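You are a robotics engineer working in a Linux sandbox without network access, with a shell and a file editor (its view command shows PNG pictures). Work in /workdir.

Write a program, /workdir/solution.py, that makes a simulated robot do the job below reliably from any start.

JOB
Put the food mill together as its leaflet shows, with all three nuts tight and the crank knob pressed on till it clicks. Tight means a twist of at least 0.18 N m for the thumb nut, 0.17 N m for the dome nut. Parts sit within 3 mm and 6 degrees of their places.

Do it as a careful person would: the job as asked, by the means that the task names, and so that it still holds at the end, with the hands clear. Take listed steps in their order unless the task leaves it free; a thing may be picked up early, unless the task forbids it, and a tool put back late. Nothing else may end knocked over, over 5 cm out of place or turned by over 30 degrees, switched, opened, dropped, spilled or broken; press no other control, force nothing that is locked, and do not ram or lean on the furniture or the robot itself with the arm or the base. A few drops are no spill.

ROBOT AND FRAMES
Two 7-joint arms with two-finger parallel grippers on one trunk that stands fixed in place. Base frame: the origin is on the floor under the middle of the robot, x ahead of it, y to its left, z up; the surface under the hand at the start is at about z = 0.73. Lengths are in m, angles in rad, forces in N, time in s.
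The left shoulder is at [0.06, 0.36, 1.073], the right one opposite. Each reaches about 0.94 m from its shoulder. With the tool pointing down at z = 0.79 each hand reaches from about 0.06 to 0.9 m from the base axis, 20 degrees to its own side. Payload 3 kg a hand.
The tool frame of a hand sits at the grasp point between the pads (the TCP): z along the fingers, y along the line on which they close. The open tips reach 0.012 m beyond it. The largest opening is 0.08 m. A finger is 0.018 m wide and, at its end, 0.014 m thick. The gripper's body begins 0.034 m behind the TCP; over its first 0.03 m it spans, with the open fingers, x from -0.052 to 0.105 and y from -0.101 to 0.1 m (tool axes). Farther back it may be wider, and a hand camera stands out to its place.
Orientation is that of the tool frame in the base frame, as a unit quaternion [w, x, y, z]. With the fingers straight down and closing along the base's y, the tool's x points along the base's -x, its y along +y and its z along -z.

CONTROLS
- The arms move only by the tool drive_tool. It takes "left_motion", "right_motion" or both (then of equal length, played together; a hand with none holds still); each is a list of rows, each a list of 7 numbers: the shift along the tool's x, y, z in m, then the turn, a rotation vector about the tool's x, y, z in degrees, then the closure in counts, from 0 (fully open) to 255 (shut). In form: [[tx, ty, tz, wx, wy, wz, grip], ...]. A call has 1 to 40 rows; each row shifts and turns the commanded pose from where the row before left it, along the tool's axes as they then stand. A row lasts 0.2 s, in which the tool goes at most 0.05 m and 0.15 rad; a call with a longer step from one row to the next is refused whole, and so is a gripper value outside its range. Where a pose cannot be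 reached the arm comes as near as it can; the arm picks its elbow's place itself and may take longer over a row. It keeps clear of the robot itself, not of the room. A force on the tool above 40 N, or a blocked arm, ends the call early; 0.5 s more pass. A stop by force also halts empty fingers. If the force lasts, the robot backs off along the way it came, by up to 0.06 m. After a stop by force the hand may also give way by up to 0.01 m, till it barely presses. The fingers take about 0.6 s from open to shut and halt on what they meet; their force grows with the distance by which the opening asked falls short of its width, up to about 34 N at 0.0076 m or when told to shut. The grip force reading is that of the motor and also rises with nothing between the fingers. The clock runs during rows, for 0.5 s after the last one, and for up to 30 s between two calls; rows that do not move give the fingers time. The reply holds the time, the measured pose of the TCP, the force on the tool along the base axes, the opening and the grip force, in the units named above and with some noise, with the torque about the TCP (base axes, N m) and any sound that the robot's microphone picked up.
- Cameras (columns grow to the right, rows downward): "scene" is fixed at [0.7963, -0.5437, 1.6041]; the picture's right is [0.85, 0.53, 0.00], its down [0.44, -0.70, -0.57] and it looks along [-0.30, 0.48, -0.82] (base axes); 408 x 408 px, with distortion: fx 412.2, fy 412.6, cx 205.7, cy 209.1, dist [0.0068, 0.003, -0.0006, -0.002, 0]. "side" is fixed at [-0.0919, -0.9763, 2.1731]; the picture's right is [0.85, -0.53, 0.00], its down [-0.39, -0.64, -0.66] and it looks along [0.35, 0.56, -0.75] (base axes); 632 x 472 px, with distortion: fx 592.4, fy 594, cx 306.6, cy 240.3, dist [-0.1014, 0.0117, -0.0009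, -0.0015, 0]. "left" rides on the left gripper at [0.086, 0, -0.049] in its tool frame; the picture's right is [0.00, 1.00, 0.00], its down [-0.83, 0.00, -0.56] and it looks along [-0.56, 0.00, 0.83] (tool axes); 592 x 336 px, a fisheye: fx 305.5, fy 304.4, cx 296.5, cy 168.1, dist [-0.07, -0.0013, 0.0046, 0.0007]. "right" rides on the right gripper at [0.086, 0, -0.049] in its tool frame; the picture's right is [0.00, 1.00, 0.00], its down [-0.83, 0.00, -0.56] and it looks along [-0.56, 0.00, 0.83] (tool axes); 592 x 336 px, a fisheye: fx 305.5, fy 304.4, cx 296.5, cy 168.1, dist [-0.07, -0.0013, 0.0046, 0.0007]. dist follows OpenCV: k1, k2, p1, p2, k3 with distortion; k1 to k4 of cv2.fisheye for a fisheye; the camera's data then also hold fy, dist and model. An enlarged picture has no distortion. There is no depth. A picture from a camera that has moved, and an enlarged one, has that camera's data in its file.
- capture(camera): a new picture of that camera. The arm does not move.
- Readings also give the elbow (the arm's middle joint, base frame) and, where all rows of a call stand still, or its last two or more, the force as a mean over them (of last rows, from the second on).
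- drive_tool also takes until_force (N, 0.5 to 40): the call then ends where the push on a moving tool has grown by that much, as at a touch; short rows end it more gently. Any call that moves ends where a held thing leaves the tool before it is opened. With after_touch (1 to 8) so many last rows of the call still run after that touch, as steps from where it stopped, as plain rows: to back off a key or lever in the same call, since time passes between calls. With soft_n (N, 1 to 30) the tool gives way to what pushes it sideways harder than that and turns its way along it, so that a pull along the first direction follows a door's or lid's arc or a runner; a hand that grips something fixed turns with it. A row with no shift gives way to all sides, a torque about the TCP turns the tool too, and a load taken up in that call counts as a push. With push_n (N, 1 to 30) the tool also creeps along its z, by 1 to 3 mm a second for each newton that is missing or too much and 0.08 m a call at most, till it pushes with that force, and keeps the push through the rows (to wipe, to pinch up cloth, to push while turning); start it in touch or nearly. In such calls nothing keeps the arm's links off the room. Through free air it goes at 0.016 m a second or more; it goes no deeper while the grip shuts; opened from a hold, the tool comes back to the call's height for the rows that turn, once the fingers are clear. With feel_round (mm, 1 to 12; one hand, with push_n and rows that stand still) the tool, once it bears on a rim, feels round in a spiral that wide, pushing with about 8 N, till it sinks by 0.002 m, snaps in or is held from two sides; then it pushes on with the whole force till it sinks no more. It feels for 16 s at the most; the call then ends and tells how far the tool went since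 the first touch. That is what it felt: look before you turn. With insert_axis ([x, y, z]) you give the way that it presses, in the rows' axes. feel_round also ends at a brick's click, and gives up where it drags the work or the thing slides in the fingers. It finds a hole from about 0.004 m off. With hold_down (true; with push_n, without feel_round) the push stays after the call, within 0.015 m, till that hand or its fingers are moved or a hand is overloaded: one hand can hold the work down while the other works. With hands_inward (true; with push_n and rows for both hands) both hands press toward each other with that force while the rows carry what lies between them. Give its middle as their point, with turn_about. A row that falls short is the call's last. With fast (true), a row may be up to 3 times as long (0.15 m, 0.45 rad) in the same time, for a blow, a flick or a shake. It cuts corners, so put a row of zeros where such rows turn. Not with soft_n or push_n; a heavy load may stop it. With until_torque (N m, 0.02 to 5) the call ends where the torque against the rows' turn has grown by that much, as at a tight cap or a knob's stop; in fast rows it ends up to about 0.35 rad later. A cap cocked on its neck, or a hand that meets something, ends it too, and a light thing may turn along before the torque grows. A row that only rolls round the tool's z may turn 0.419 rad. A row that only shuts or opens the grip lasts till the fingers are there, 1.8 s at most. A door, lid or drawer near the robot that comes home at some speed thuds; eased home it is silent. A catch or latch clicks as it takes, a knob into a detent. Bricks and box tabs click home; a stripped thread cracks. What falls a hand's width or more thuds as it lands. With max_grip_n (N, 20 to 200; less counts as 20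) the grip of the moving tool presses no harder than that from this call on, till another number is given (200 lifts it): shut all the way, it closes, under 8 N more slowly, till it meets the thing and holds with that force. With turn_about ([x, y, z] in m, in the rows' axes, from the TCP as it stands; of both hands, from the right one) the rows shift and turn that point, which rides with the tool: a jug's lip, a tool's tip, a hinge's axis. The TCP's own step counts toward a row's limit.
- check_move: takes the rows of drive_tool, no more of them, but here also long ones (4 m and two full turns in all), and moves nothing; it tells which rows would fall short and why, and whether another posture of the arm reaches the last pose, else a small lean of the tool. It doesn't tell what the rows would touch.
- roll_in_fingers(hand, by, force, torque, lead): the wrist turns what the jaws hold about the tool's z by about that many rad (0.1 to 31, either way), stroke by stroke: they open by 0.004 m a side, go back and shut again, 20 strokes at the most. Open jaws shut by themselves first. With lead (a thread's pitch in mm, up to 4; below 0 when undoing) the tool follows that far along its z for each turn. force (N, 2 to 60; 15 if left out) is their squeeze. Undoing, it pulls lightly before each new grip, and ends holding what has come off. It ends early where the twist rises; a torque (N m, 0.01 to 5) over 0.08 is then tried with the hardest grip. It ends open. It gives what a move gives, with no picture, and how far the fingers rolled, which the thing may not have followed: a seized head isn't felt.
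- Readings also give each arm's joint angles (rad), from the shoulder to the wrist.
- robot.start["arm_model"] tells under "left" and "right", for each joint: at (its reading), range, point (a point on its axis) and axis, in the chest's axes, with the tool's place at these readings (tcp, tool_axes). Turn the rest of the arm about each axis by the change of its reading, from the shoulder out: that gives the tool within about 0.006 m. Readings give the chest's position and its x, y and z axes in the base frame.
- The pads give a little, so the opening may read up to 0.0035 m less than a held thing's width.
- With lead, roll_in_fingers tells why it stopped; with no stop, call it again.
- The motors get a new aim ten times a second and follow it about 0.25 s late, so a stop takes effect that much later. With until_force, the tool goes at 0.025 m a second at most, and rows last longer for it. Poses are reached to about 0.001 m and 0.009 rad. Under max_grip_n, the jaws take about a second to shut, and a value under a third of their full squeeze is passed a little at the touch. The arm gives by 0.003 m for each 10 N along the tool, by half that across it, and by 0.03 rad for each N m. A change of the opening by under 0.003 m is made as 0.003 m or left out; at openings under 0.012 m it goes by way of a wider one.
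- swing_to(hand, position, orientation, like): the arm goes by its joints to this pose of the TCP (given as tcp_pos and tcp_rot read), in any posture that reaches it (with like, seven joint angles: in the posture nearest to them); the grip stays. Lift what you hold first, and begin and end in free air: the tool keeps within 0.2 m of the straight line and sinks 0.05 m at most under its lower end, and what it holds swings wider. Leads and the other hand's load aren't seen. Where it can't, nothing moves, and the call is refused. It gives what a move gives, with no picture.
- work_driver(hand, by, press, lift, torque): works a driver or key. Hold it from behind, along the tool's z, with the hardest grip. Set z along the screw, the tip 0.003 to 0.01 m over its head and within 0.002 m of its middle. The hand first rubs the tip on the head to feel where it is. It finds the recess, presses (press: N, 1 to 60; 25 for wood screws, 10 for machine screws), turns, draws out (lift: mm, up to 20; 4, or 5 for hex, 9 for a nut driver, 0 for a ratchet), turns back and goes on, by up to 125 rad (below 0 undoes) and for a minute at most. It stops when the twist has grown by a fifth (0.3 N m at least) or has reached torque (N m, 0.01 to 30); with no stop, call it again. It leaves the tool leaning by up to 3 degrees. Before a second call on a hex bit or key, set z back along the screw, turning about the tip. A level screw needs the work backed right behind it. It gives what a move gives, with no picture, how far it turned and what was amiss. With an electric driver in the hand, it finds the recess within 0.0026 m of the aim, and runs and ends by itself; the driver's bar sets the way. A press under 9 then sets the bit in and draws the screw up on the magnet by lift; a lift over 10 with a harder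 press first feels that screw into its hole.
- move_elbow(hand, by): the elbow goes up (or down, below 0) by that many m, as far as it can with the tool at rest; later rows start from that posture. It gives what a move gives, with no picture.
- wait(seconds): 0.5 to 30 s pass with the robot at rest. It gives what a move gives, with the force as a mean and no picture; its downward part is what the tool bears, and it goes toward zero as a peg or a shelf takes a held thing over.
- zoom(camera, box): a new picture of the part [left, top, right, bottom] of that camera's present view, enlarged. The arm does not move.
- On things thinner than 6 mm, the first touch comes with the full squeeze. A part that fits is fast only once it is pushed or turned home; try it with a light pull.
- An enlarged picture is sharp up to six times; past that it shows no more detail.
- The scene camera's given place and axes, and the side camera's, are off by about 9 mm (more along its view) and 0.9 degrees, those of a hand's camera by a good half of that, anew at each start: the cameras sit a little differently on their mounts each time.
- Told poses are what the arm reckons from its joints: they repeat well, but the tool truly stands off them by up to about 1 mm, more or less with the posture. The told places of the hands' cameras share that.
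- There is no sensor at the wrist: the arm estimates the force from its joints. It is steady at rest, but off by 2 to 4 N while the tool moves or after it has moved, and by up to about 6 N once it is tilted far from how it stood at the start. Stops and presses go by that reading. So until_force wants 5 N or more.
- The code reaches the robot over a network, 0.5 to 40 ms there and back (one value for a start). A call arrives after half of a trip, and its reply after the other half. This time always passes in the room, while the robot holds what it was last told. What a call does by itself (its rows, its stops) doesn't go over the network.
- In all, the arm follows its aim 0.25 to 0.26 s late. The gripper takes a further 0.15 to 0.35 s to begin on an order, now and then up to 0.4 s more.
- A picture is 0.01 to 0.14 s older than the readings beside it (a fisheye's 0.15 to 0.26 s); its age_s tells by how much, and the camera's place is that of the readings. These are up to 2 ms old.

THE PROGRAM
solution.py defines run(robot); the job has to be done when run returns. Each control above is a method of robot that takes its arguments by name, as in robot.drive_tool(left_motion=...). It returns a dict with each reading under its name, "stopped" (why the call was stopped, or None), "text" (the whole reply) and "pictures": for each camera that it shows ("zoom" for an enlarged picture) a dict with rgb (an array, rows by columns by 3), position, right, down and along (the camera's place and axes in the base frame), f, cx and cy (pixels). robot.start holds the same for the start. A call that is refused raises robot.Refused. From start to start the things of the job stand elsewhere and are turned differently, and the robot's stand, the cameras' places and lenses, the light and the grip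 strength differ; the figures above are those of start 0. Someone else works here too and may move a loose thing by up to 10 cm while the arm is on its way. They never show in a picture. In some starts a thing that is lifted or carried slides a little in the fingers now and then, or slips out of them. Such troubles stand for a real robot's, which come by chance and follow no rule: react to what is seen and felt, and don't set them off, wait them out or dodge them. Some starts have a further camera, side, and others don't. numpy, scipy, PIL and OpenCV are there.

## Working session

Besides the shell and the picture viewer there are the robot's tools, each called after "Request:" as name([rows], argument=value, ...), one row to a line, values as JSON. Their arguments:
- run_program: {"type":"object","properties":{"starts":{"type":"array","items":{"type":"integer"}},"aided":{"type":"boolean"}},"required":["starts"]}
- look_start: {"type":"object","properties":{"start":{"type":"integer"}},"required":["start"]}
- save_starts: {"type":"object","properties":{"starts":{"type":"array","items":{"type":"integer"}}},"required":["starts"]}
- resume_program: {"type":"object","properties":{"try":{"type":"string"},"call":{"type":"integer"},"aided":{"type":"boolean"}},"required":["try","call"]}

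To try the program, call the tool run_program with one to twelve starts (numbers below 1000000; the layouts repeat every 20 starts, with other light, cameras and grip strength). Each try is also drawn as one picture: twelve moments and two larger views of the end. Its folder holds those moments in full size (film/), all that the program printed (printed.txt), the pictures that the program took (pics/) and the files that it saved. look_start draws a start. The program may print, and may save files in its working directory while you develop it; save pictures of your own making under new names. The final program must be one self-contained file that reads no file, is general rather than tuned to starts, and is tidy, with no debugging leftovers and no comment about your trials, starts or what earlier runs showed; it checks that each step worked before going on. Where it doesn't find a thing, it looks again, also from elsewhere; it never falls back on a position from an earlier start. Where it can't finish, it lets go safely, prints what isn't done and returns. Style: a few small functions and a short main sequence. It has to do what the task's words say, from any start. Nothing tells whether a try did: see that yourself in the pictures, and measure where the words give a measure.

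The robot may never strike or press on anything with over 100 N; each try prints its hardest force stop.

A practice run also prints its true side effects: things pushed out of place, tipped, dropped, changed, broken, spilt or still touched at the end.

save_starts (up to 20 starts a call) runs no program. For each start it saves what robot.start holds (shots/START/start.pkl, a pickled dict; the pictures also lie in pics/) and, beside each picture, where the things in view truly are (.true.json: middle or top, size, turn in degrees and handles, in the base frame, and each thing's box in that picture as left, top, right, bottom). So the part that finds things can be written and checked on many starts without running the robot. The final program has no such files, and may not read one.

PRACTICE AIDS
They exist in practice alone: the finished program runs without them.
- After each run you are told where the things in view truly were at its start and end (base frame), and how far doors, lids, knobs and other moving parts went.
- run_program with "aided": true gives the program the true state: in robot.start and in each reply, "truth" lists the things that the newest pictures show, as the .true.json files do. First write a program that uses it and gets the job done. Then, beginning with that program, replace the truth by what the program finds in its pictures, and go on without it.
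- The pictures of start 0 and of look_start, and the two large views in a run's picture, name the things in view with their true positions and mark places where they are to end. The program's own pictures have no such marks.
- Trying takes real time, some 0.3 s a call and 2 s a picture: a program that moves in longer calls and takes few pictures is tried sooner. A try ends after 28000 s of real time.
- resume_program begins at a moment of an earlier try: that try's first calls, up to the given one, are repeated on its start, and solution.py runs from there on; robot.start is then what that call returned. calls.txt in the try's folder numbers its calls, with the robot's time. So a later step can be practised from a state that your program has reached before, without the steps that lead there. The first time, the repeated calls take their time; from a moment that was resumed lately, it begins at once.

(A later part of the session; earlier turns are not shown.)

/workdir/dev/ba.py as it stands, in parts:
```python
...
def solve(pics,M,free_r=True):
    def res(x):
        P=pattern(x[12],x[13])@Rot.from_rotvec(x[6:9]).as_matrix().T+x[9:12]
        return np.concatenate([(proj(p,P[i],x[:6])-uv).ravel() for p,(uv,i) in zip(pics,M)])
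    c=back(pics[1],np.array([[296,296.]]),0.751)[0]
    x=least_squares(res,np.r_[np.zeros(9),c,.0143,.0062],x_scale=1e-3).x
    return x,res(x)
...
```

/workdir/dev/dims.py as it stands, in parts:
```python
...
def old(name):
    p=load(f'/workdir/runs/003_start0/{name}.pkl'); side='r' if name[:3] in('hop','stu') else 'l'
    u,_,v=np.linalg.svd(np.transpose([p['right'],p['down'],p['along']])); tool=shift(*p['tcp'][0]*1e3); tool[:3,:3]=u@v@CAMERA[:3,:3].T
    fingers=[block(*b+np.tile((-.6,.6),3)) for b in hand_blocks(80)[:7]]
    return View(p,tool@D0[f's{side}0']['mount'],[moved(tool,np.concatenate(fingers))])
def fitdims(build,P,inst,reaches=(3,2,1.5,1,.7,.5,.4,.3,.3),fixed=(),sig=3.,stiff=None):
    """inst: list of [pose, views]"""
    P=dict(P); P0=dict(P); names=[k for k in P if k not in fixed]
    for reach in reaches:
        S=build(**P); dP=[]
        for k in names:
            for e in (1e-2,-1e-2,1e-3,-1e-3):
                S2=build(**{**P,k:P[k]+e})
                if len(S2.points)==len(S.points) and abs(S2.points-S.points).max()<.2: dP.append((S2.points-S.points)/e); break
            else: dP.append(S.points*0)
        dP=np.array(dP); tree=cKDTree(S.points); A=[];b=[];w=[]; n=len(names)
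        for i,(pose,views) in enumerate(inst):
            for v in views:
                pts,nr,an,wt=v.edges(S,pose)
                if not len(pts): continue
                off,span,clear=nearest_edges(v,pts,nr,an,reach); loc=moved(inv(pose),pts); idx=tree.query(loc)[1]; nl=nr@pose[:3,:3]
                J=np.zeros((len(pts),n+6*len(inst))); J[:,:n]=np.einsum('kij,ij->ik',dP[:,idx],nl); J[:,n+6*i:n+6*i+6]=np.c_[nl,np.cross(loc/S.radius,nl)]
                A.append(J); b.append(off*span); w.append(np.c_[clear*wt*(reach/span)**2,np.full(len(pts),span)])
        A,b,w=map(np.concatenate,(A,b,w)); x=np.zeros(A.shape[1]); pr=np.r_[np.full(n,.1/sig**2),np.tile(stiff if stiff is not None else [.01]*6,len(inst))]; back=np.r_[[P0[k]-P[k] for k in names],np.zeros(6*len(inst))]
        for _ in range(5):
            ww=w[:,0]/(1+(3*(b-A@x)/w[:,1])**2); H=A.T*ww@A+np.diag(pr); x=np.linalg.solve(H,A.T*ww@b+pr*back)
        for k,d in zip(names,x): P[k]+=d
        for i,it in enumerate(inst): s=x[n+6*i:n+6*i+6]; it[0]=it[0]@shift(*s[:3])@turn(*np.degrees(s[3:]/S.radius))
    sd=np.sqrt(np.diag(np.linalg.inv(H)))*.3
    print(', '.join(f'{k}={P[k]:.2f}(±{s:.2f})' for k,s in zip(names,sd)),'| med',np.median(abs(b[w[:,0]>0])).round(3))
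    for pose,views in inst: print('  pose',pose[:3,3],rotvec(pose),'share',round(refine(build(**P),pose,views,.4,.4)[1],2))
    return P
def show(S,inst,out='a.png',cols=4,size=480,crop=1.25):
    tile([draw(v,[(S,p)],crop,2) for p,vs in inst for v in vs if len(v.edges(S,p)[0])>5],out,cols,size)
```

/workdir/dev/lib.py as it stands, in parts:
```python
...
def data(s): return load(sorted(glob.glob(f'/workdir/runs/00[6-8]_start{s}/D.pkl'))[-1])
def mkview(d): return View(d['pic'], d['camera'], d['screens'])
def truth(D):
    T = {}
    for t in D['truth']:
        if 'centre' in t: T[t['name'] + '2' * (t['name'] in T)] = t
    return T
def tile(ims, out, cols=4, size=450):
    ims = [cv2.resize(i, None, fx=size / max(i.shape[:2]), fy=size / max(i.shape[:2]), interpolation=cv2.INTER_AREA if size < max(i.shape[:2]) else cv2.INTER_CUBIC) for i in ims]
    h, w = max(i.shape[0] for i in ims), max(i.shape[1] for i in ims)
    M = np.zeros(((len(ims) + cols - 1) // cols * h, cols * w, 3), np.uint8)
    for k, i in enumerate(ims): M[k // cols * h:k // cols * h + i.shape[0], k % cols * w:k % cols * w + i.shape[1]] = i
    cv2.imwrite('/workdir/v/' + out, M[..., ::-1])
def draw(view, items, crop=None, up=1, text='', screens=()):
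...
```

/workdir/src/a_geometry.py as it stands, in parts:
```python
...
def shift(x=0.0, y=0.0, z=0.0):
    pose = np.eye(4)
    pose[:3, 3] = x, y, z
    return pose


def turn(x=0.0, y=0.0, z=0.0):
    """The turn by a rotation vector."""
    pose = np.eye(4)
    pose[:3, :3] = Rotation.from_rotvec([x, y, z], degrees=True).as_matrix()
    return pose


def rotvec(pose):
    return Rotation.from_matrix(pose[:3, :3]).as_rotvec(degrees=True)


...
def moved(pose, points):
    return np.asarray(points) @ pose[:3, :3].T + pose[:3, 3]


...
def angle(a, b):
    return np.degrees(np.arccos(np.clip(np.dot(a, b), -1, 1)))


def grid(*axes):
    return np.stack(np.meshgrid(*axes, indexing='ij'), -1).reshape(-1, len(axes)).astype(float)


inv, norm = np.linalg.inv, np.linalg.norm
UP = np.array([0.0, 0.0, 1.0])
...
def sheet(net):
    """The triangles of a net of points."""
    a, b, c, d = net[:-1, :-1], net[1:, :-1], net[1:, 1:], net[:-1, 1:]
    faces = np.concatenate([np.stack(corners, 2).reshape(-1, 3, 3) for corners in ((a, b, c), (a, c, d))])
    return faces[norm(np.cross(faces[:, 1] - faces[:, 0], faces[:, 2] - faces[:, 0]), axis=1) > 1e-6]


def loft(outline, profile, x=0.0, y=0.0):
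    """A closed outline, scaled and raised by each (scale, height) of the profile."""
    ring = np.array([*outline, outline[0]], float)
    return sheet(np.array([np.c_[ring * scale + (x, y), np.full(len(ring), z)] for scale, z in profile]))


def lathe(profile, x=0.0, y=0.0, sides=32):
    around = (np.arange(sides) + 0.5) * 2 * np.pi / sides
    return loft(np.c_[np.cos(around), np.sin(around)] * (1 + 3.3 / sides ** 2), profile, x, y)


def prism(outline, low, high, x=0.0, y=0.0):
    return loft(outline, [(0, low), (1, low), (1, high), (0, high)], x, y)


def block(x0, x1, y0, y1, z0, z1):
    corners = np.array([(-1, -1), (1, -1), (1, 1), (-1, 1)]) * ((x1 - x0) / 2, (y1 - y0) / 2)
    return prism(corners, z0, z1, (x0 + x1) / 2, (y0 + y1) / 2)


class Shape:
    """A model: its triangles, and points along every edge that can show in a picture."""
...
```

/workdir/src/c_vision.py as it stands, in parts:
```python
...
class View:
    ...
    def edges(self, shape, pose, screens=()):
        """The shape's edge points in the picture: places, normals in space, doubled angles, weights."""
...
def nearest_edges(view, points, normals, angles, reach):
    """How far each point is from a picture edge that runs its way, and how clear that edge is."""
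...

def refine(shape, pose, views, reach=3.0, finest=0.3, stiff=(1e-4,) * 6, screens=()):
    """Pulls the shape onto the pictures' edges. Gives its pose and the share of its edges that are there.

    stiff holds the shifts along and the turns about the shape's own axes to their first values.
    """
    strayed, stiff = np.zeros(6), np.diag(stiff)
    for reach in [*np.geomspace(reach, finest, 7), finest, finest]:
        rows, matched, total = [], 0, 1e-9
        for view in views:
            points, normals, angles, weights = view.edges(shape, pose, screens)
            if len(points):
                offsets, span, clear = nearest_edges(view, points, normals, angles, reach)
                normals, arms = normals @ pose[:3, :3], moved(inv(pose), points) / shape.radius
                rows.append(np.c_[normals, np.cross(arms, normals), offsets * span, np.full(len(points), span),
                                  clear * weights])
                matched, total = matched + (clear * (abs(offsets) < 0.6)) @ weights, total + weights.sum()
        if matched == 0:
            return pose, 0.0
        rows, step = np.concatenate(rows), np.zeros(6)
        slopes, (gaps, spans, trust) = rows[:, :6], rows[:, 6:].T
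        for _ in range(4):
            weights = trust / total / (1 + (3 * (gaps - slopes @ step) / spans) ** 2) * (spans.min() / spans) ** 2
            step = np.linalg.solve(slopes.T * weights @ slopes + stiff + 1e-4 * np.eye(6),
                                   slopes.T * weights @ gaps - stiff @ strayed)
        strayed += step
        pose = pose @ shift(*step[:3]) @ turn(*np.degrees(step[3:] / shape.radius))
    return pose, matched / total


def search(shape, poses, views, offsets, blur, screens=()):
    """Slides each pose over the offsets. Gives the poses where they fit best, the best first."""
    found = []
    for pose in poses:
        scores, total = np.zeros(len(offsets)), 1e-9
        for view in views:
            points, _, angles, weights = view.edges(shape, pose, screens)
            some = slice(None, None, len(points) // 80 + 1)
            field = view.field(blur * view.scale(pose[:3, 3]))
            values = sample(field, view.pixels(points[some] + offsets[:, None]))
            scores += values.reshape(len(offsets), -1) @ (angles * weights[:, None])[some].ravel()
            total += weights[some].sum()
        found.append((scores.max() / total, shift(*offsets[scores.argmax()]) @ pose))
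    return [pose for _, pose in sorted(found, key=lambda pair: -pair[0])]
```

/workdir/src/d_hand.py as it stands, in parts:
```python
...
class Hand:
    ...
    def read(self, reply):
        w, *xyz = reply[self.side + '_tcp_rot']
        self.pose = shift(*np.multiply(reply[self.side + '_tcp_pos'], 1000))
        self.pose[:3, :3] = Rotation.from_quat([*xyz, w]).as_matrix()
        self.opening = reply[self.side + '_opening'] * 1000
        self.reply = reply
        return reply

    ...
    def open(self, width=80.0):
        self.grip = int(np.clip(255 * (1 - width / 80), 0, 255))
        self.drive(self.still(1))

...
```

View /workdir/v/a.png

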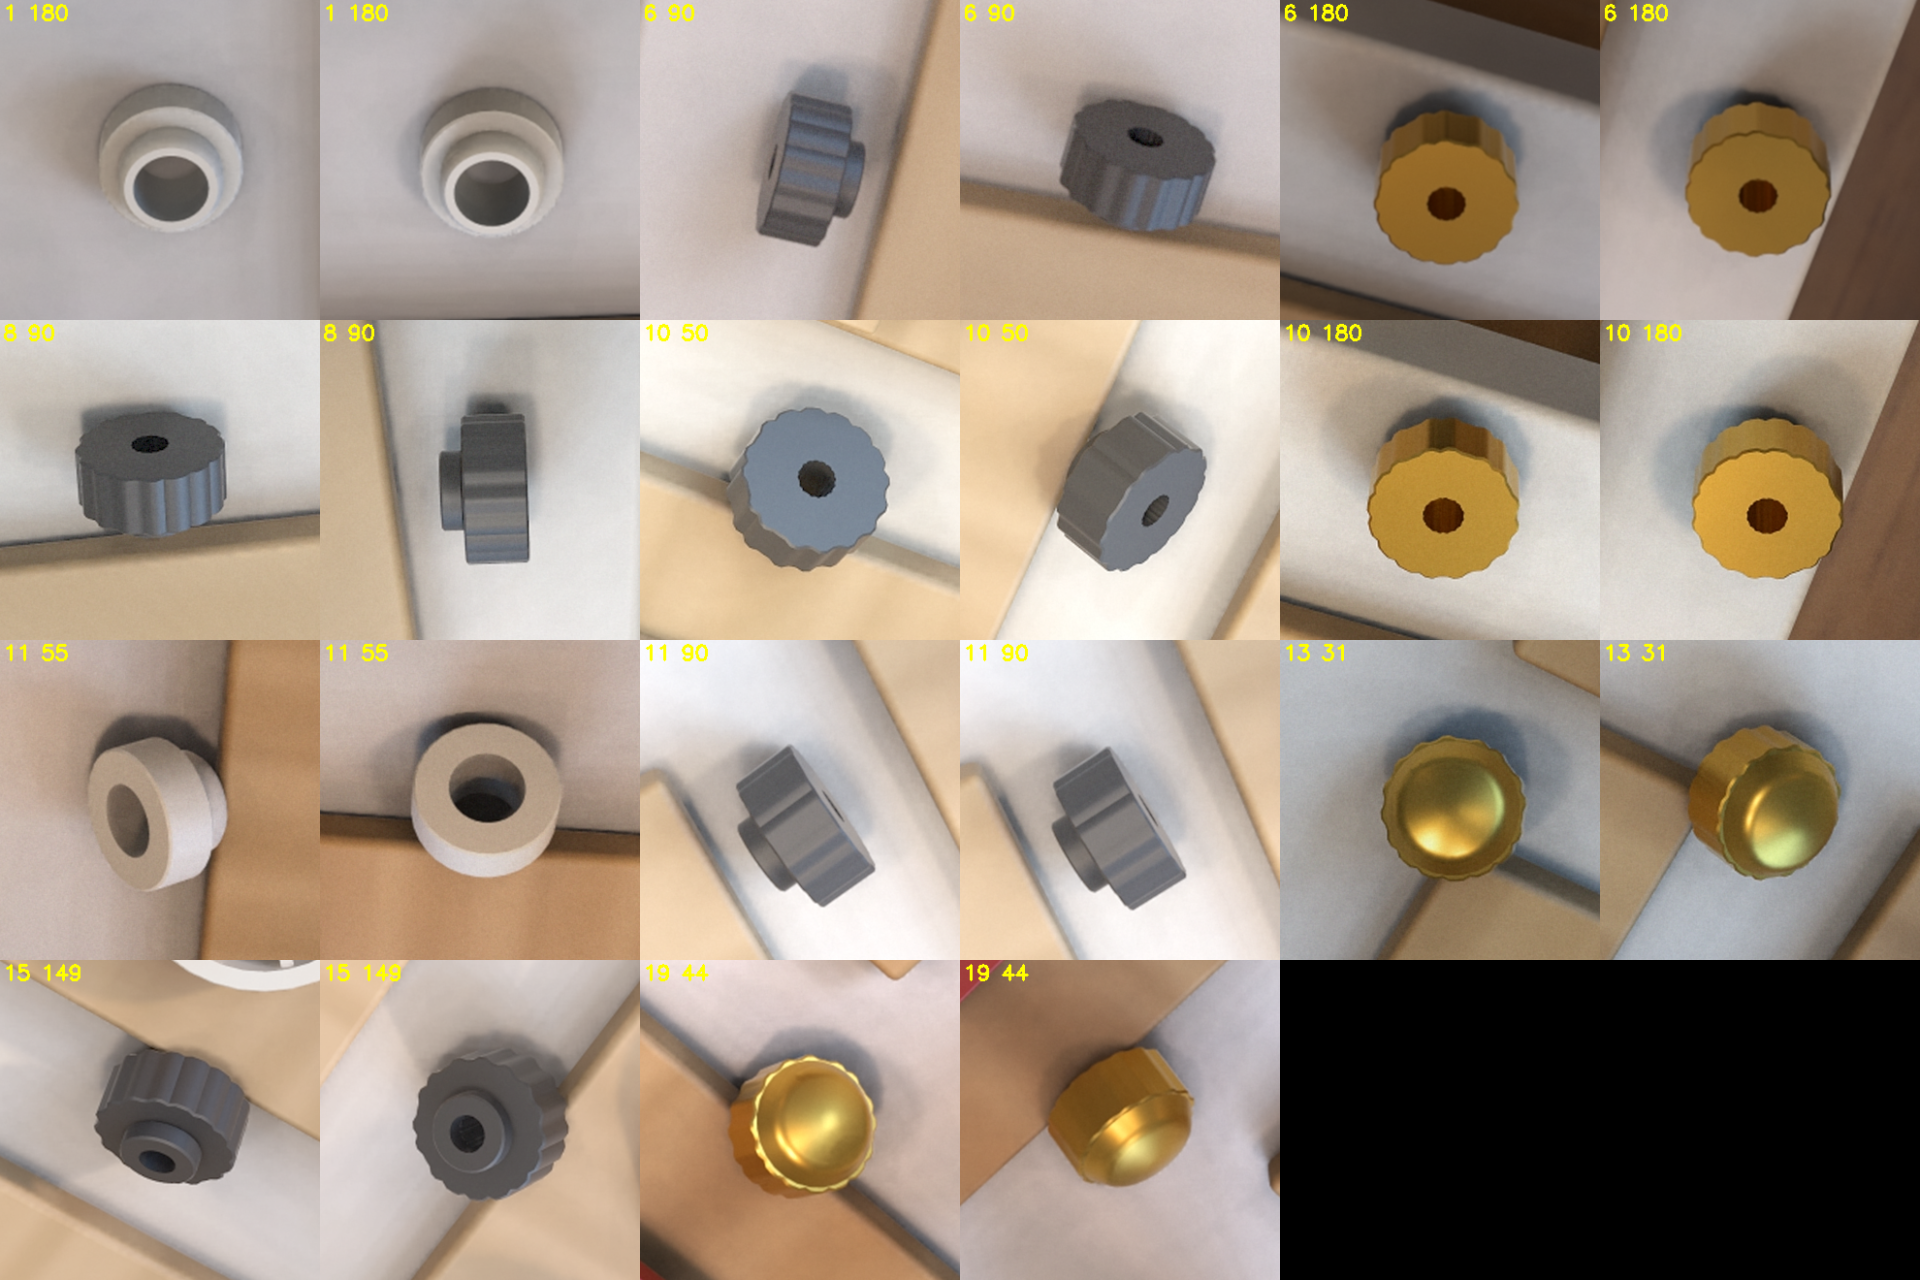

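```bash
cd /workdir; python3 - <<'E'
s=open('src/c_vision.py').read()
a=s.index('def refine'); b=s.index('def search')
s=s[:a]+'''def refine(shape, pose, views, reach=3.0, finest=0.3, stiff=(0,) * 6, screens=()):
    """Pulls the shape onto the pictures' edges. Gives its pose and the share of its edges that are there.

    stiff holds the shifts along and the turns about the shape's own axes to their first values.
    Each picture may slip sideways a little, as the pose of its camera is not exact.
    """
    slack = [(50 / norm(view.eye - pose[:3, 3])) ** 2 if len(views) > 1 else 1e3 for view in views]
    springs = np.diag([*stiff, *np.repeat(slack, 3)])
    strayed = np.zeros(len(springs))
    for reach in [*np.geomspace(reach, finest, 7), finest, finest]:
        rows, matched, total = [], 0, 1e-9
        for view, slip, own in zip(views, strayed[6:].reshape(-1, 3), np.eye(len(views))):
            points, normals, angles, weights = view.edges(shape, shift(*slip) @ pose, screens)
            if len(points):
                offsets, span, clear = nearest_edges(view, points, normals, angles, reach)
                local, arms = normals @ pose[:3, :3], moved(inv(pose), points - slip) / shape.radius
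                rows.append(np.c_[local, np.cross(arms, local), np.kron(own, normals),
                                  offsets * span, np.full(len(points), span), clear * weights])
                matched, total = matched + (clear * (abs(offsets) < 0.6)) @ weights, total + weights.sum()
        if matched == 0:
            return pose, 0.0
        rows, step = np.concatenate(rows), 0 * strayed
        slopes, (gaps, spans, trust) = rows[:, :-3], rows[:, -3:].T
        for _ in range(4):
            weights = trust / total / (1 + (3 * (gaps - slopes @ step) / spans) ** 2) * spans.min() / spans
            step = np.linalg.solve(slopes.T * weights @ slopes + springs + 1e-5 * np.eye(len(step)),
                                   slopes.T * weights @ gaps - springs @ strayed)
        strayed += step
        pose = pose @ shift(*step[:3]) @ turn(*np.degrees(step[3:6] / shape.radius))
    return pose, matched / total


'''+s[b:]
open('src/c_vision.py','w').write(s)
s=open('dev/dims.py').read()
a=s.index('def fitdims'); b=s.index('def show')
s=s[:a]+'''def fitdims(build,P,inst,reaches=(3,2,1.5,1,.7,.5,.4,.3,.3),fixed=(),sig=3.,stiff=None):
    P=dict(P); P0=dict(P); names=[k for k in P if k not in fixed]; n=len(names)
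    nv=sum(len(v) for p,v in inst); slip=np.zeros((nv,3)); N=n+6*len(inst)
    for reach in reaches:
        S=build(**P); dP=[]
        for k in names:
            for e in (1e-2,-1e-2,1e-3,-1e-3):
                S2=build(**{**P,k:P[k]+e})
                if len(S2.points)==len(S.points) and abs(S2.points-S.points).max()<.2: dP.append((S2.points-S.points)/e); break
            else: dP.append(S.points*0)
        dP=np.array(dP); tree=cKDTree(S.points); A=[];b=[];w=[]; j=-1
        for i,(pose,views) in enumerate(inst):
            for v in views:
                j+=1; pv=shift(*slip[j])@pose; v.fit=pv
                pts,nr,an,wt=v.edges(S,pv)
                if not len(pts): continue
                off,span,clear=nearest_edges(v,pts,nr,an,reach); loc=moved(inv(pv),pts); idx=tree.query(loc)[1]; nl=nr@pose[:3,:3]
                J=np.zeros((len(pts),N+3*nv)); J[:,:n]=np.einsum('kij,ij->ik',dP[:,idx],nl); J[:,n+6*i:n+6*i+6]=np.c_[nl,np.cross(loc/S.radius,nl)]; J[:,N+3*j:N+3*j+3]=nr
                A.append(J); b.append(off*span); w.append(np.c_[clear*wt*(reach/span)**2,np.full(len(pts),span)])
        A,b,w=map(np.concatenate,(A,b,w)); x=np.zeros(A.shape[1]); pr=np.r_[np.full(n,.1/sig**2),np.tile(stiff if stiff is not None else [.01]*6,len(inst)),np.full(3*nv,2.)]; back=np.r_[[P0[k]-P[k] for k in names],np.zeros(6*len(inst)),-slip.ravel()]
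        for _ in range(5):
            ww=w[:,0]/(1+(3*(b-A@x)/w[:,1])**2); H=A.T*ww@A+np.diag(pr); x=np.linalg.solve(H,A.T*ww@b+pr*back)
        for k,d in zip(names,x): P[k]+=d
        slip+=x[N:].reshape(-1,3)
        for i,it in enumerate(inst): s=x[n+6*i:n+6*i+6]; it[0]=it[0]@shift(*s[:3])@turn(*np.degrees(s[3:]/S.radius))
    sd=np.sqrt(np.diag(np.linalg.inv(H)))*.3
    print(', '.join(f'{k}={P[k]:.2f}'+(f'(±{s:.1f})' if s>.15 else '') for k,s in zip(names,sd)),'| med',np.median(abs(b[w[:,0]>0])).round(3),'slip',abs(slip).mean(0))
    print('  ',' | '.join(f"{pose[:3,3].round(1)} {angle(pose[:3,2],UP):.0f} {refine(build(**P),pose,views,1,.4)[1]:.2f}" for pose,views in inst[:9]))
    return P
def vs(D,n): return [mkview(D[f'{n}_{k}']) for k in (0,1)]
DS={s:data(s) for s in (0,1,3,4,6,7,8,9,10,11,13,15,16,19)}
def axes(step,lo=0,hi=180):
    return [turn(z=az)@turn(y=t) for t in np.arange(lo,hi+.1,step) for az in np.linspace(0,360,max(1,round(360*np.sin(np.radians(t))/step)),endpoint=False)]
def auto(S,s,n,rots=None,off=(0,0,0),r=4.5):
    t=truth(DS[s])[n]; V=vs(DS[s],n); st=np.arange(-r,r+.1,1.5)
    rots=rots or axes(12,t['tilt'],t['tilt']); c=np.array(t['centre'])*1e3
    best=search(S,[shift(*c)@R@shift(*off) for R in rots],V,grid(st,st,st),1.)[:4]
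    return [max((refine(S,p,V,2,.5) for p in best),key=lambda f:f[1])[0],V]
def showfit(S,inst,k=1): return [draw(v,[(S,v.fit)],1.2,3) for p,V in inst for v in V[:k]]
'''
open('dev/dims.py','w').write(s)
E
cd dev; cat > m2.py <<'E'
from dims import *
ALL=[]
def go(build,P,which,off,extra,**kw):
    print(build.__name__); S=build(**P); inst=[auto(S,s,n,off=off) for s,n in which]
    inst[0][1]=[old(e) for e in extra]+inst[0][1]
    P=fitdims(build,P,inst,kw.pop('reaches',(1.5,1.2,1,.7,.5,.4,.3,.3)),**kw); ALL.extend(showfit(build(**P),inst)[:6])
def bush(r,t,br,sr,h):
    return Shape(lathe([(br,0),(r,0),(r,-t),(sr,-t),(sr,-h),(br,-h),(br,0)]))
go(bush,dict(r=12.25,t=9,br=6.4,sr=8.8,h=15),[(s,'bearing bush') for s in (0,1,11,3,4,6,7)],(0,0,7.5),['bearing_bush0','bearing_bush1'])
def nut(r,t,sr,h,br):
    return Shape(lathe([(br,0),(r,0),(r,-t),(sr,-t),(sr,-h),(br,-h),(br,0)]))
go(nut,dict(r=12.5,t=11,sr=7,h=15,br=3.2),[(0,'thumb nut2'),(6,'thumb nut2'),(8,'thumb nut'),(10,'thumb nut2'),(15,'thumb nut'),(9,'thumb nut2'),(4,'thumb nut'),(7,'thumb nut')],(0,0,7.5),['thumb_nut20','thumb_nut21'])
def dome(r,t,d0,d1,z1,d2,z2,h,br):
    return Shape(lathe([(br,-2),(br,-t),(r,-t),(r,0),(d0,0),(d1,z1),(d2,z2),(0,h)]))
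go(dome,dict(r=12,t=11.2,d0=11,d1=9.3,z1=3.3,d2=5,z2=5.3,h=6,br=3.25),[(s,'dome nut') for s in (0,6,13,19,3,11,10,4)],(0,0,2.5),['dome_nut0','dome_nut1'],fixed=['d0','z1','z2'])
def knob(s0,s1,z1,r2,z2,r3,z3,r4,z4,r5,h,br):
    return Shape(lathe([(0,0),(br,0),(br,-20),(s0,-20),(s1,z1),(r2,z2),(r3,z3),(r4,z4),(r5,h),(0,h)]))
go(knob,dict(s0=10.8,s1=10.8,z1=0,r2=13.9,z2=8,r3=14,z3=16,r4=13,z4=19.5,r5=10,h=21.8,br=4.2),[(s,'crank knob') for s in (0,9,10,15,1,3,4)],(0,0,-1),['crank_knob0','crank_knob1'],fixed=['z4'])
tile(ALL,'a.png',6,300)
E
time python3 m2.py
```

```text
bush
r=12.44, t=8.36, br=6.40, sr=8.01, h=14.69 | med 0.062 slip [0.18 0.12 0.09]
   [510.4 -59.9 754.7] 0 0.67 | [429.6 -29.1 730.2] 179 0.81 | [364.5 -10.1 746.7] 57 0.81 | [ 429.  -142.5  755.6] 0 0.92 | [558.2 -58.  756. ] 0 0.96 | [410.4  39.5 755.8] 0 0.97 | [410.9  -9.1 755.1] 1 0.95
nut
r=12.72, t=10.88, sr=6.97, h=14.85, br=3.30 | med 0.109 slip [0.15 0.15 0.08]
   [399.4  82.6 744.8] 1 0.46 | [294.2 202.8 743.8] 90 0.71 | [388.4 -35.8 737.6] 90 0.73 | [432.7 208.9 747.7] 51 0.76 | [457.6 277.1 736.2] 148 0.72 | [450.   50.8 747.2] 25 0.54 | [443.2 182.4 746.7] 2 0.64 | [340.1 214.1 754.3] 1 0.67
dome
r=12.09, t=10.64, d1=9.44, d2=5.59(±0.5), h=6.00(±2.8), br=3.27 | med 0.127 slip [0.06 0.06 0.04]
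   [464.4 160.9 749.9] 1 0.62 | [283.1  77.3 737.6] 179 0.69 | [409.2 256.1 744.4] 29 0.62 | [625.6 356.4 746.5] 43 0.71 | [304.2 -44.9 745.1] 28 0.59 | [251.8 135.  745.9] 27 0.61 | [279.9  85.2 737.2] 179 0.72 | [472.5   9.1 751.9] 3 0.62
knob
s0=10.80(±2.8), s1=10.80(±2.8), z1=0.50(±0.2), r2=13.87, z2=8.24(±0.2), r3=13.76, z3=16.97(±0.2), r4=12.56, r5=9.40(±0.2), h=21.53, br=4.26(±0.2) | med 0.073 slip [0.33 0.18 0.16]
   [531.2  -0.1 753.2] 84 0.63 | [559.7  68.2 753.4] 85 0.96 | [427.7 -16.9 753.4] 84 0.95 | [528.2  61.  753.9] 85 0.53 | [409.8 105.4 760.5] 0 0.94 | [411.1 -45.1 759. ] 0 0.94 | [558.    7.2 761.6] 0 0.96
real	0m15.171s
user	0m18.038s
sys	0m0.453s
```

View /workdir/v/a.png

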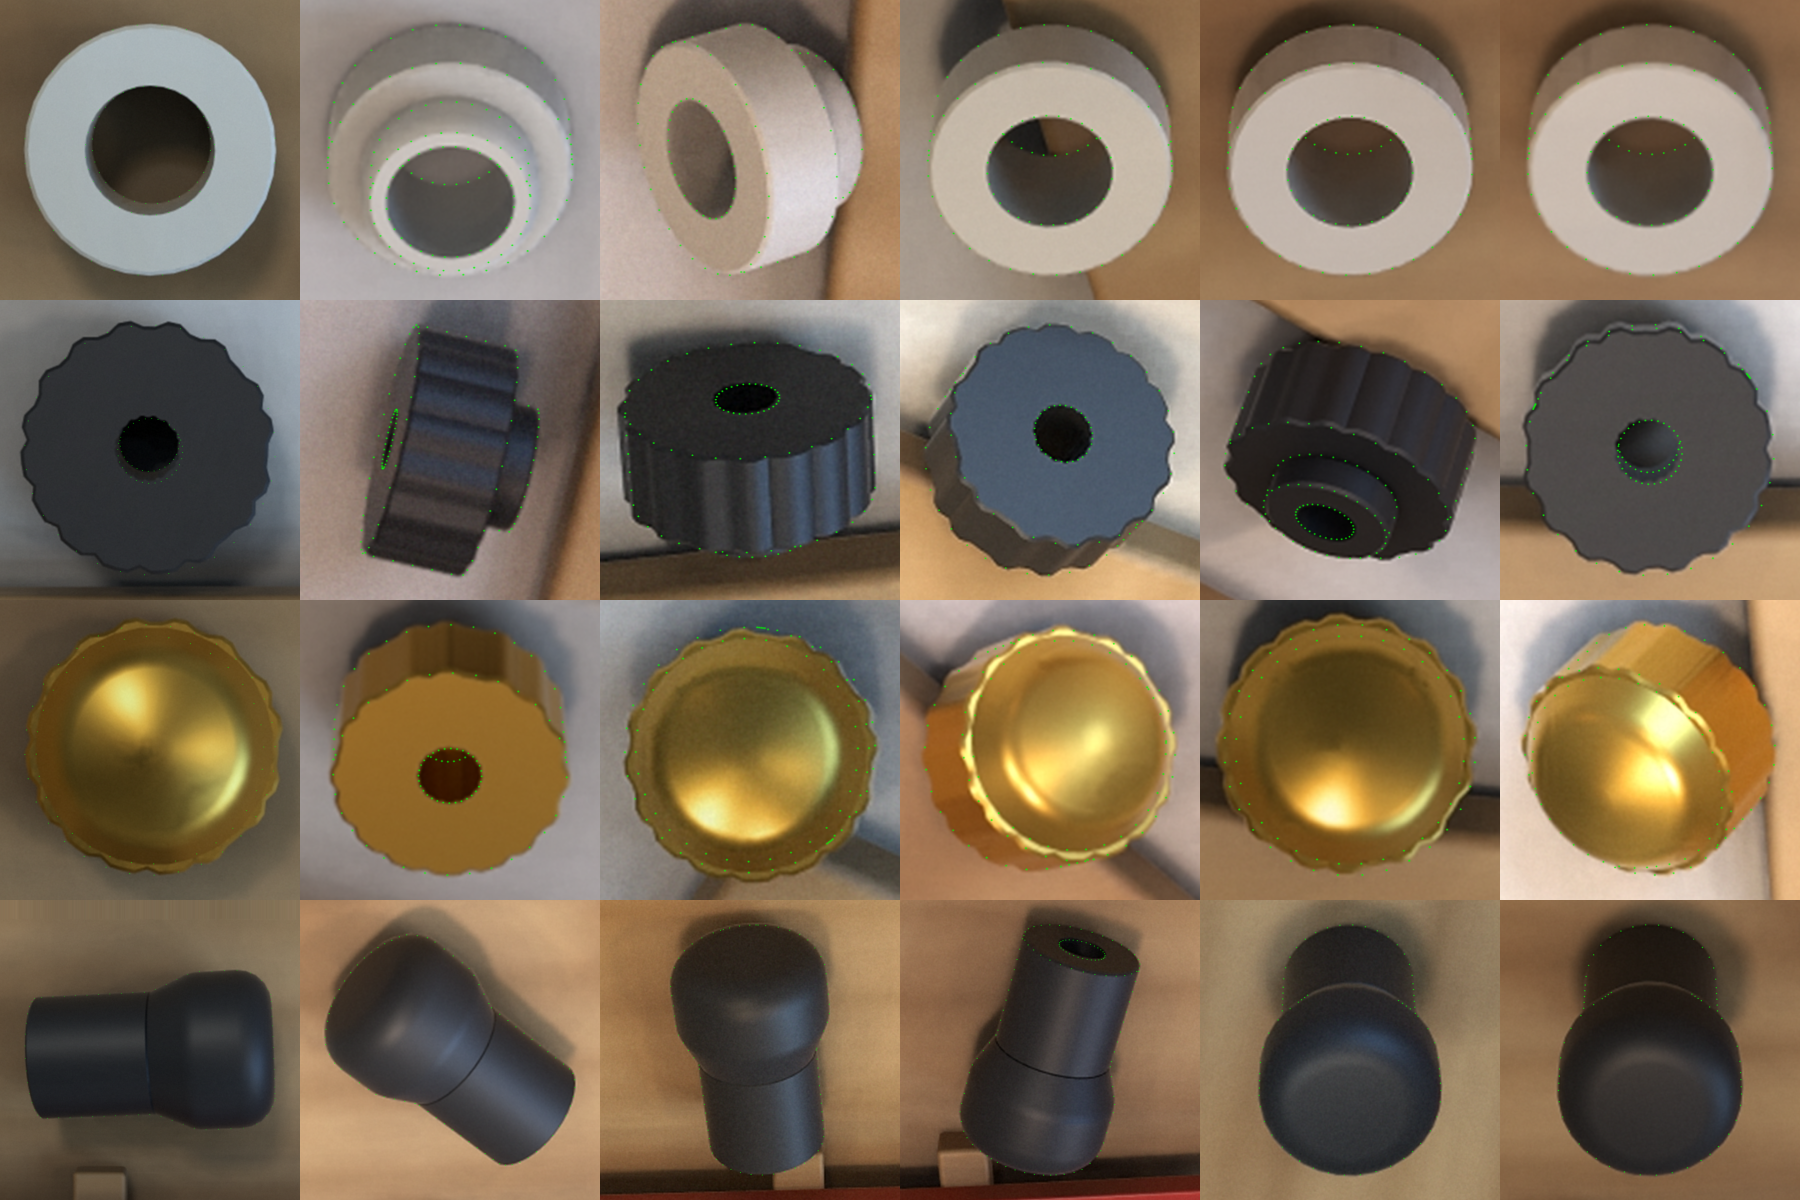

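```bash
cd /workdir/dev; cat > m3.py <<'E'
from dims import *
ALL=[]
def crank(x0,x1,w0,w1,c,t,q,px,pr,ph,tr):
    arc=np.radians(np.linspace(0,90,5))
    out=[(cx+c*np.cos(a+k*np.pi/2),cy+c*np.sin(a+k*np.pi/2)) for k,(cx,cy) in enumerate([(x1-c,w1-c),(x0+c,w0-c),(x0+c,c-w0),(x1-c,c-w1)]) for a in arc]
    return Shape(prism(out,-t,0),loft([(q,q),(-q,q),(-q,-q),(q,-q)],[(1,-t),(1,0)]),lathe([(pr,0),(pr,ph-1.2),(tr,ph),(0,ph)],px,0,16),spacing=1.7)
P=dict(x0=-10.5,x1=77.5,w0=10.6,w1=8.3,c=5,t=8,q=4.25,px=70,pr=4,ph=22,tr=3); S=crank(**P)
inst=[]
for s in (0,1,4,6,8,9,11,13,15):
    t=truth(DS[s])['crank arm']; inst.append(auto(S,s,'crank arm',[turn(z=t['yaw']+d) for d in (0,90,180,270)],(-33.5,0,-7)))
inst[0][1]=[old('crank_arm0'),old('crank_arm1')]+inst[0][1]
P=fitdims(crank,P,inst,(2,1.5,1.2,1,.7,.5,.4,.3,.3)); ALL+=showfit(crank(**P),inst[:2],2)
print([ (round(rotvec(p)[2],1),truth(DS[s])['crank arm']['yaw']) for (p,v),s in zip(inst,(0,1,4,6,8,9,11,13,15))])
def rotor(R,b0,b1,a0,a1,cr,cz,sr,sz,q,qz,tr,ur):
    blades=[sheet(np.array([[(r*np.cos(a),r*np.sin(a),z) for r in (cr,R)] for a,z in zip(np.radians(np.linspace(a0,a1,25)+k),np.linspace(b0,b1,25))])) for k in (0,180)]
    return Shape(*blades,lathe([(0,0),(3.3,0),(3.3,15),(cr,15),(cr,cz),(sr,cz),(sr,sz),(0,sz)]),block(-q,q,-q,q,sz,qz),lathe([(tr,qz),(tr,103.8),(ur,105),(0,105)],sides=16),spacing=1.7)
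P=dict(R=56,b0=15,b1=26,a0=0,a1=135,cr=10,cz=30,sr=6,sz=86,q=4,qz=94,tr=3,ur=2); S=rotor(**P)
inst=[auto(S,s,'paddle rotor',[turn(z=d) for d in range(0,180,4)],(0,0,-52.5),3) for s in (0,1,3,4,6,7,8)]
inst[0][1]=[old(n) for n in ('paddle_rotor0','paddle_rotor1','rtop0','rtop1','rbot1')]+inst[0][1]
P=fitdims(rotor,P,inst,(6,5,4,3,2,1.5,1.2,1,.7,.5,.4),fixed=['a0'],sig=8,stiff=[.01,.01,1e5,1e5,1e5,.01]); ALL+=showfit(rotor(**P),inst[:1],7)
print([ (round(rotvec(p)[2],1)) for (p,v) in inst])
ALL.append(DS[10]['paddle rotor_1']['pic']['rgb']);ALL.append(DS[10]['paddle rotor_0']['pic']['rgb'])
tile(ALL,'a.png',5,390)
E
time python3 m3.py
```

```text
x0=-11.07, x1=77.38, w0=10.87, w1=8.20, c=5.59, t=9.82, q=4.27, px=67.75, pr=3.98, ph=19.90, tr=2.96 | med 0.056 slip [0.23 0.07 0.09]
   [510.2 154.9 758. ] 0 0.92 | [412.1 220.3 758.2] 0 0.96 | [559.6 195.1 751.1] 0 0.90 | [460.4 311.  740.3] 0 0.91 | [518.  117.3 758.3] 0 0.93 | [547.  289.5 739.9] 0 0.91 | [303.5 155.9 751.4] 0 0.87 | [409.8 132.5 750.1] 0 0.90 | [403.  106.7 741.6] 0 0.88
[(np.float64(-90.0), -90.0), (np.float64(73.2), 73.0), (np.float64(40.0), 40.0), (np.float64(177.9), 178.0), (np.float64(122.1), 122.0), (np.float64(7.5), 7.0), (np.float64(-5.7), -6.0), (np.float64(-35.6), -36.0), (np.float64(-93.7), -94.0)]
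R=55.93, b0=4.05, b1=29.90, a1=130.08, cr=11.90, cz=22.49, sr=5.93, sz=86.06, q=3.91, qz=95.77, tr=2.97, ur=1.97 | med 0.196 slip [0.2  0.26 0.23]
   [675.4 -24.  744.5] 1 0.55 | [575.7  76.7 742.5] 0 0.70 | [576.1 -74.2 744.2] 1 0.73 | [723.6 -21.7 744. ] 1 0.72 | [576.2  74.4 740.7] 0 0.55 | [576.1  26.2 743.9] 1 0.74 | [671.   -9.2 744.5] 1 0.70
[np.float64(90.1), np.float64(89.8), np.float64(89.7), np.float64(89.8), np.float64(89.9), np.float64(89.9), np.float64(95.5)]
real	0m17.885s
user	0m25.947s
sys	0m1.268s
```

View /workdir/v/a.png

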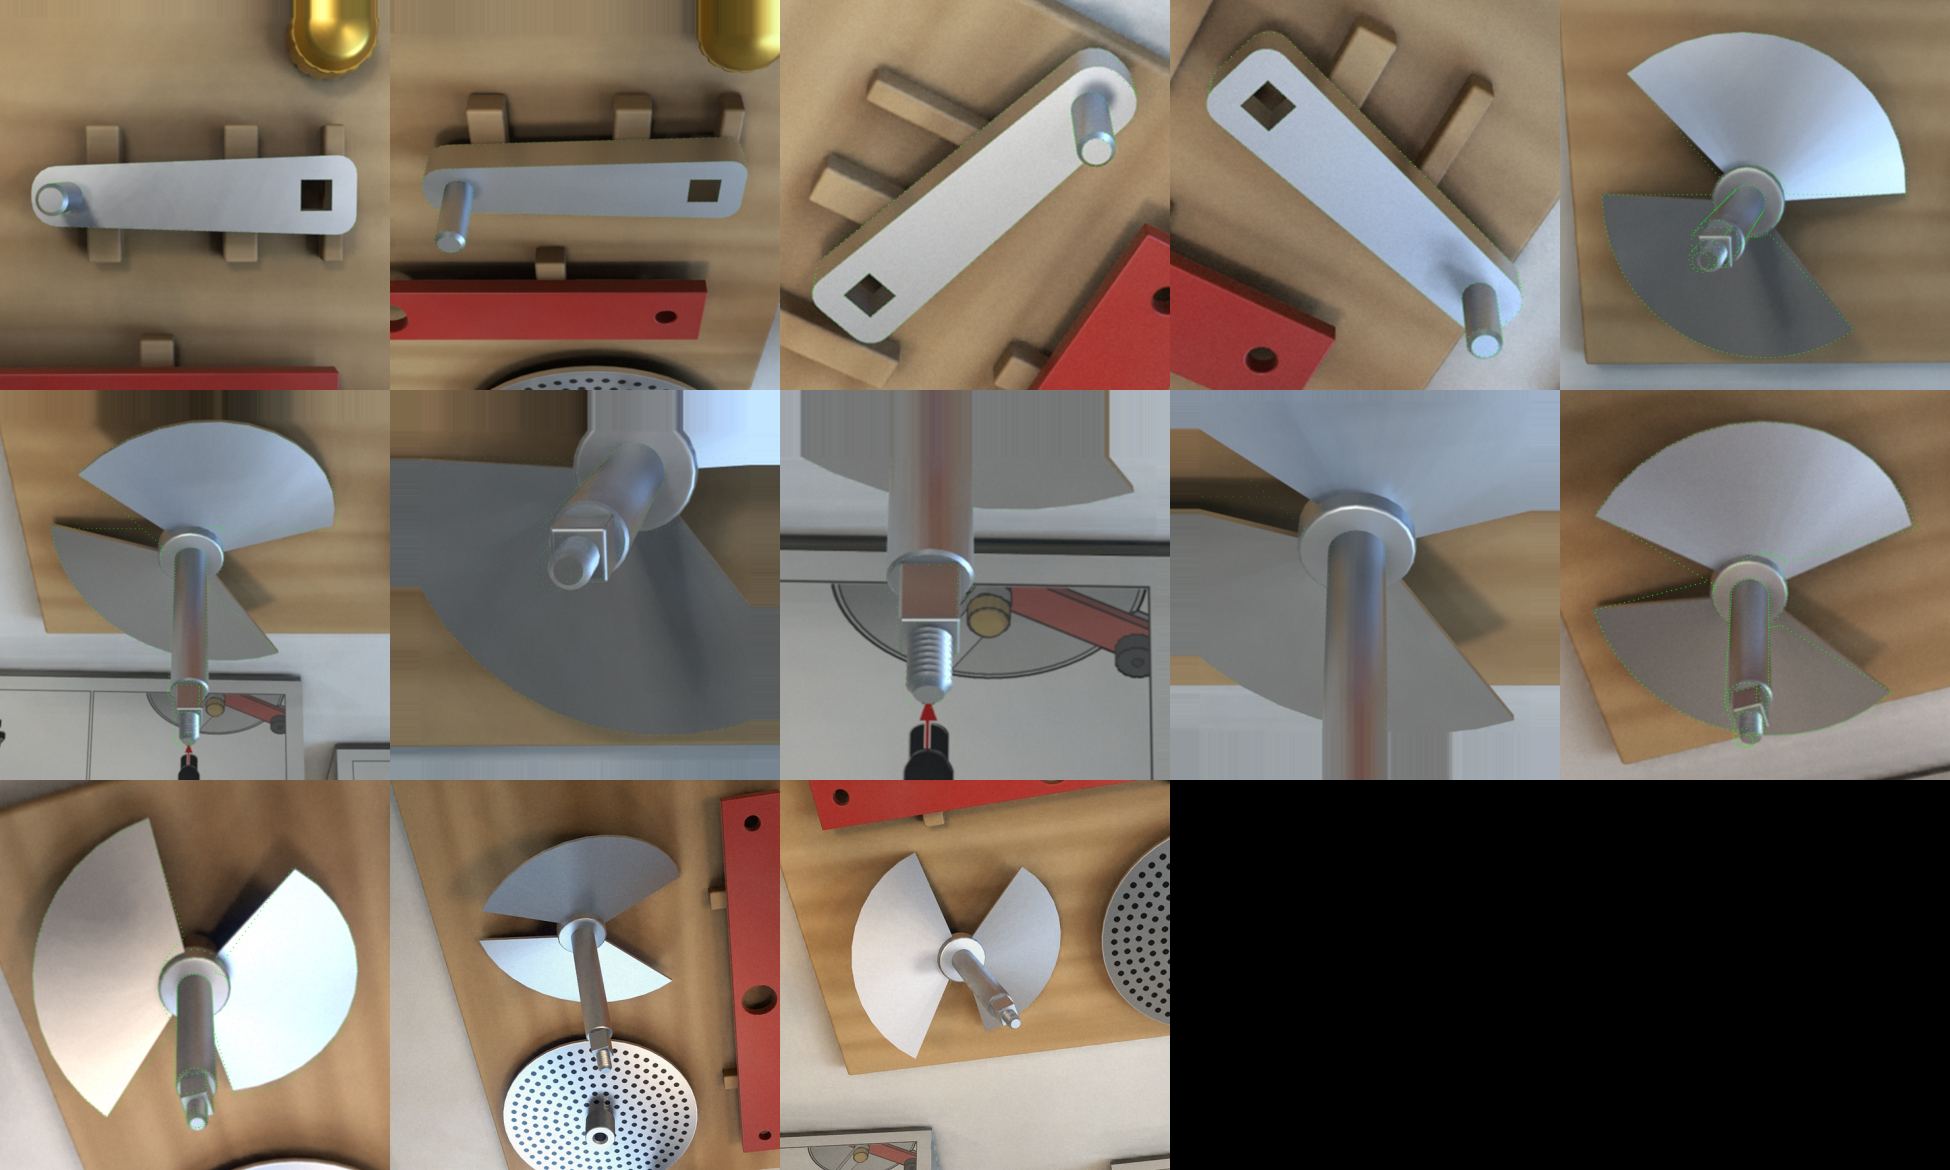

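```bash
cd /workdir/dev; cat > m4.py <<'E'
from dims import *
ALL=[]
def rotor(R,b0,b1,i0,i1,a0,a1,cr,cz,sr,sz,q,qz,tr,ur,top):
    blades=[sheet(np.array([[(r*np.cos(np.radians(a0+k+t*(a1-a0))),r*np.sin(np.radians(a0+k+t*(a1-a0))),z) for r,z in ((cr,i0+t*(i1-i0)),(R,b0+t*(b1-b0)))] for t in np.linspace(0,1,25)])) for k in (0,180)]
    return Shape(*blades,lathe([(0,0),(3.3,0),(3.3,15),(cr,15),(cr,cz),(sr,cz),(sr,sz),(0,sz)]),block(-q,q,-q,q,sz,qz),lathe([(tr,qz),(tr,top-1.1),(ur,top),(0,top)],sides=16),spacing=1.7)
P=dict(R=56,b0=4,b1=30,i0=14,i1=20,a0=0,a1=130,cr=12,cz=22.5,sr=6,sz=86,q=4,qz=96,tr=3,ur=2,top=105); S=rotor(**P)
inst=[auto(S,s,'paddle rotor',[turn(z=d) for d in (90,96)],(0,0,-52.5),3) for s in (0,1,3,4,6,7,8,9,13)]
inst.append(auto(S,10,'paddle rotor',[turn(x=-20)@turn(z=d) for d in range(0,180,4)],(0,0,-52.5),9))
inst[0][1]=[old(n) for n in ('paddle_rotor0','paddle_rotor1','rtop0','rtop1','rbot1')]+inst[0][1]
P=fitdims(rotor,P,inst,(3,2,1.5,1.2,1,.7,.5,.4,.4),fixed=['top'],sig=8); ALL+=showfit(rotor(**P),inst[:1],5)+showfit(rotor(**P),inst[-1:],1)
def hopper(ro,zo,ri,zr,lo,li,zl,lw,ly0,ly1,zg,gt,sy,zs,sr,tr,hx0,hx1,hw,hz,hb):
    return Shape(lathe([(li,zl-2),(li,zl),(lo,zl),(ri,zr),(ro,zo),(lo+2.5,zl-2),(li,zl-2)],sides=64),
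      *[block(-lw,lw,*sorted((s*ly0,s*ly1)),zg-gt,zg) for s in (-1,1)],
      *[lathe([(sr,zg),(sr,zs-1.1),(tr,zs),(0,zs)],0,s*sy,16) for s in (-1,1)], block(hx0,hx1,-hw,hw,hb,hz),spacing=1.53)
P=dict(ro=92.5,zo=119,ri=90,zr=120,lo=60,li=51,zl=52,lw=13,ly0=89,ly1=112.5,zg=123,gt=4,sy=100,zs=139,sr=3,tr=2,hx0=-178,hx1=-104.5,hw=10.2,hz=117,hb=103); S=hopper(**P)
inst=[]
for s in (0,1,3,4,6,7,8,9,13,15):
    t=truth(DS[s])['mill hopper']; inst.append(auto(S,s,'mill hopper',[turn(z=t['yaw']+90)],(35,0,-69),4.5))
inst[0][1]=[old(n) for n in ('hop0','hop1','hop2','hop3','hop4','studL0','studR1','studL3','studR0','studL1','studL4','studR4','studR2','studL2')]+inst[0][1]
P=fitdims(hopper,P,inst,(2,1.5,1.2,1,.7,.5,.4,.4),fixed=['zs'],sig=5); ALL+=[draw(v,[(hopper(**P),v.fit)],None,1) for v in inst[0][1][:8]]
def bar(l,w,t,hy,hr,cr):
    return Shape(block(-w,w,-l,l,-t,0),*[lathe([(r,-t),(r,0)],0,y) for r,y in((hr,-hy),(hr,hy),(cr,0))],spacing=2.03)
P=dict(l=113,w=14,t=6,hy=100,hr=3.75,cr=9.4); S=bar(**P)
inst=[auto(S,s,'cross bar',[turn(z=truth(DS[s])['cross bar']['yaw']+90)],(0,0,3)) for s in (0,1,3,4,6,7,8,9,13,15)]
P=fitdims(bar,P,inst,(1.2,1,.7,.5,.4,.4))
tile(ALL,'a.png',5,390)
E
time python3 m4.py
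```

```text
R=55.81, b0=2.80, b1=32.25, i0=18.83, i1=19.21, a0=0.55(±0.3), a1=131.10(±0.3), cr=12.29, cz=23.78, sr=5.97, sz=86.05, q=3.88, qz=95.84, tr=2.92, ur=2.01 | med 0.096 slip [0.2  0.19 0.16]
   [675.3 -24.9 743.2] 0 0.78 | [575.3  76.4 742.8] 0 0.93 | [575.6 -74.8 744.2] 0 0.94 | [723.3 -22.5 743.8] 0 0.94 | [575.7  73.9 744.4] 0 0.92 | [575.8  25.5 743.6] 0 0.94 | [670.7 -10.  743.6] 0 0.94 | [723.7  51.  743.7] 0 0.93 | [675.3  25.3 742.8] 0 0.94
ro=91.75, zo=120.35, ri=88.59, zr=120.10, lo=60.76, li=51.68, zl=48.47, lw=13.28, ly0=88.71, ly1=112.53, zg=122.94, gt=2.79, sy=99.78, sr=2.94, tr=1.96, hx0=-178.51, hx1=-105.54, hw=10.95, hz=115.18, hb=105.41 | med 0.2 slip [0.27 0.24 0.25]
   [ 617.4 -252.5  730.2] 0 0.73 | [ 535.9 -137.3  730. ] 1 0.84 | [ 517.7 -290.9  730.3] 0 0.85 | [ 649.9 -241.4  730.3] 0 0.86 | [ 538.3 -140.3  730.3] 0 0.81 | [ 504.2 -177.9  729.8] 0 0.85 | [ 611.6 -244.   730.4] 0 0.87 | [ 645.3 -170.1  730.6] 0 0.84 | [ 492.4 -192.   729.8] 0 0.83
l=112.66, w=13.61, t=5.86, hy=99.85, hr=3.78, cr=9.44 | med 0.136 slip [0.22 0.13 0.18]
   [575.7  51.1 753.9] 2 0.96 | [474.9 150.2 753.8] 3 0.97 | [475.6   1.  754.1] 2 0.97 | [623.2  52.4 753.4] 2 0.95 | [475.  150.4 754.8] 2 0.94 | [475.6  99.8 754.2] 2 0.98 | [564.4  55.7 752.6] 2 0.96 | [621.8 123.8 752.6] 3 0.94 | [575.7 100.7 753.9] 3 0.95
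real	0m45.170s
user	1m9.699s
sys	0m1.818s
```

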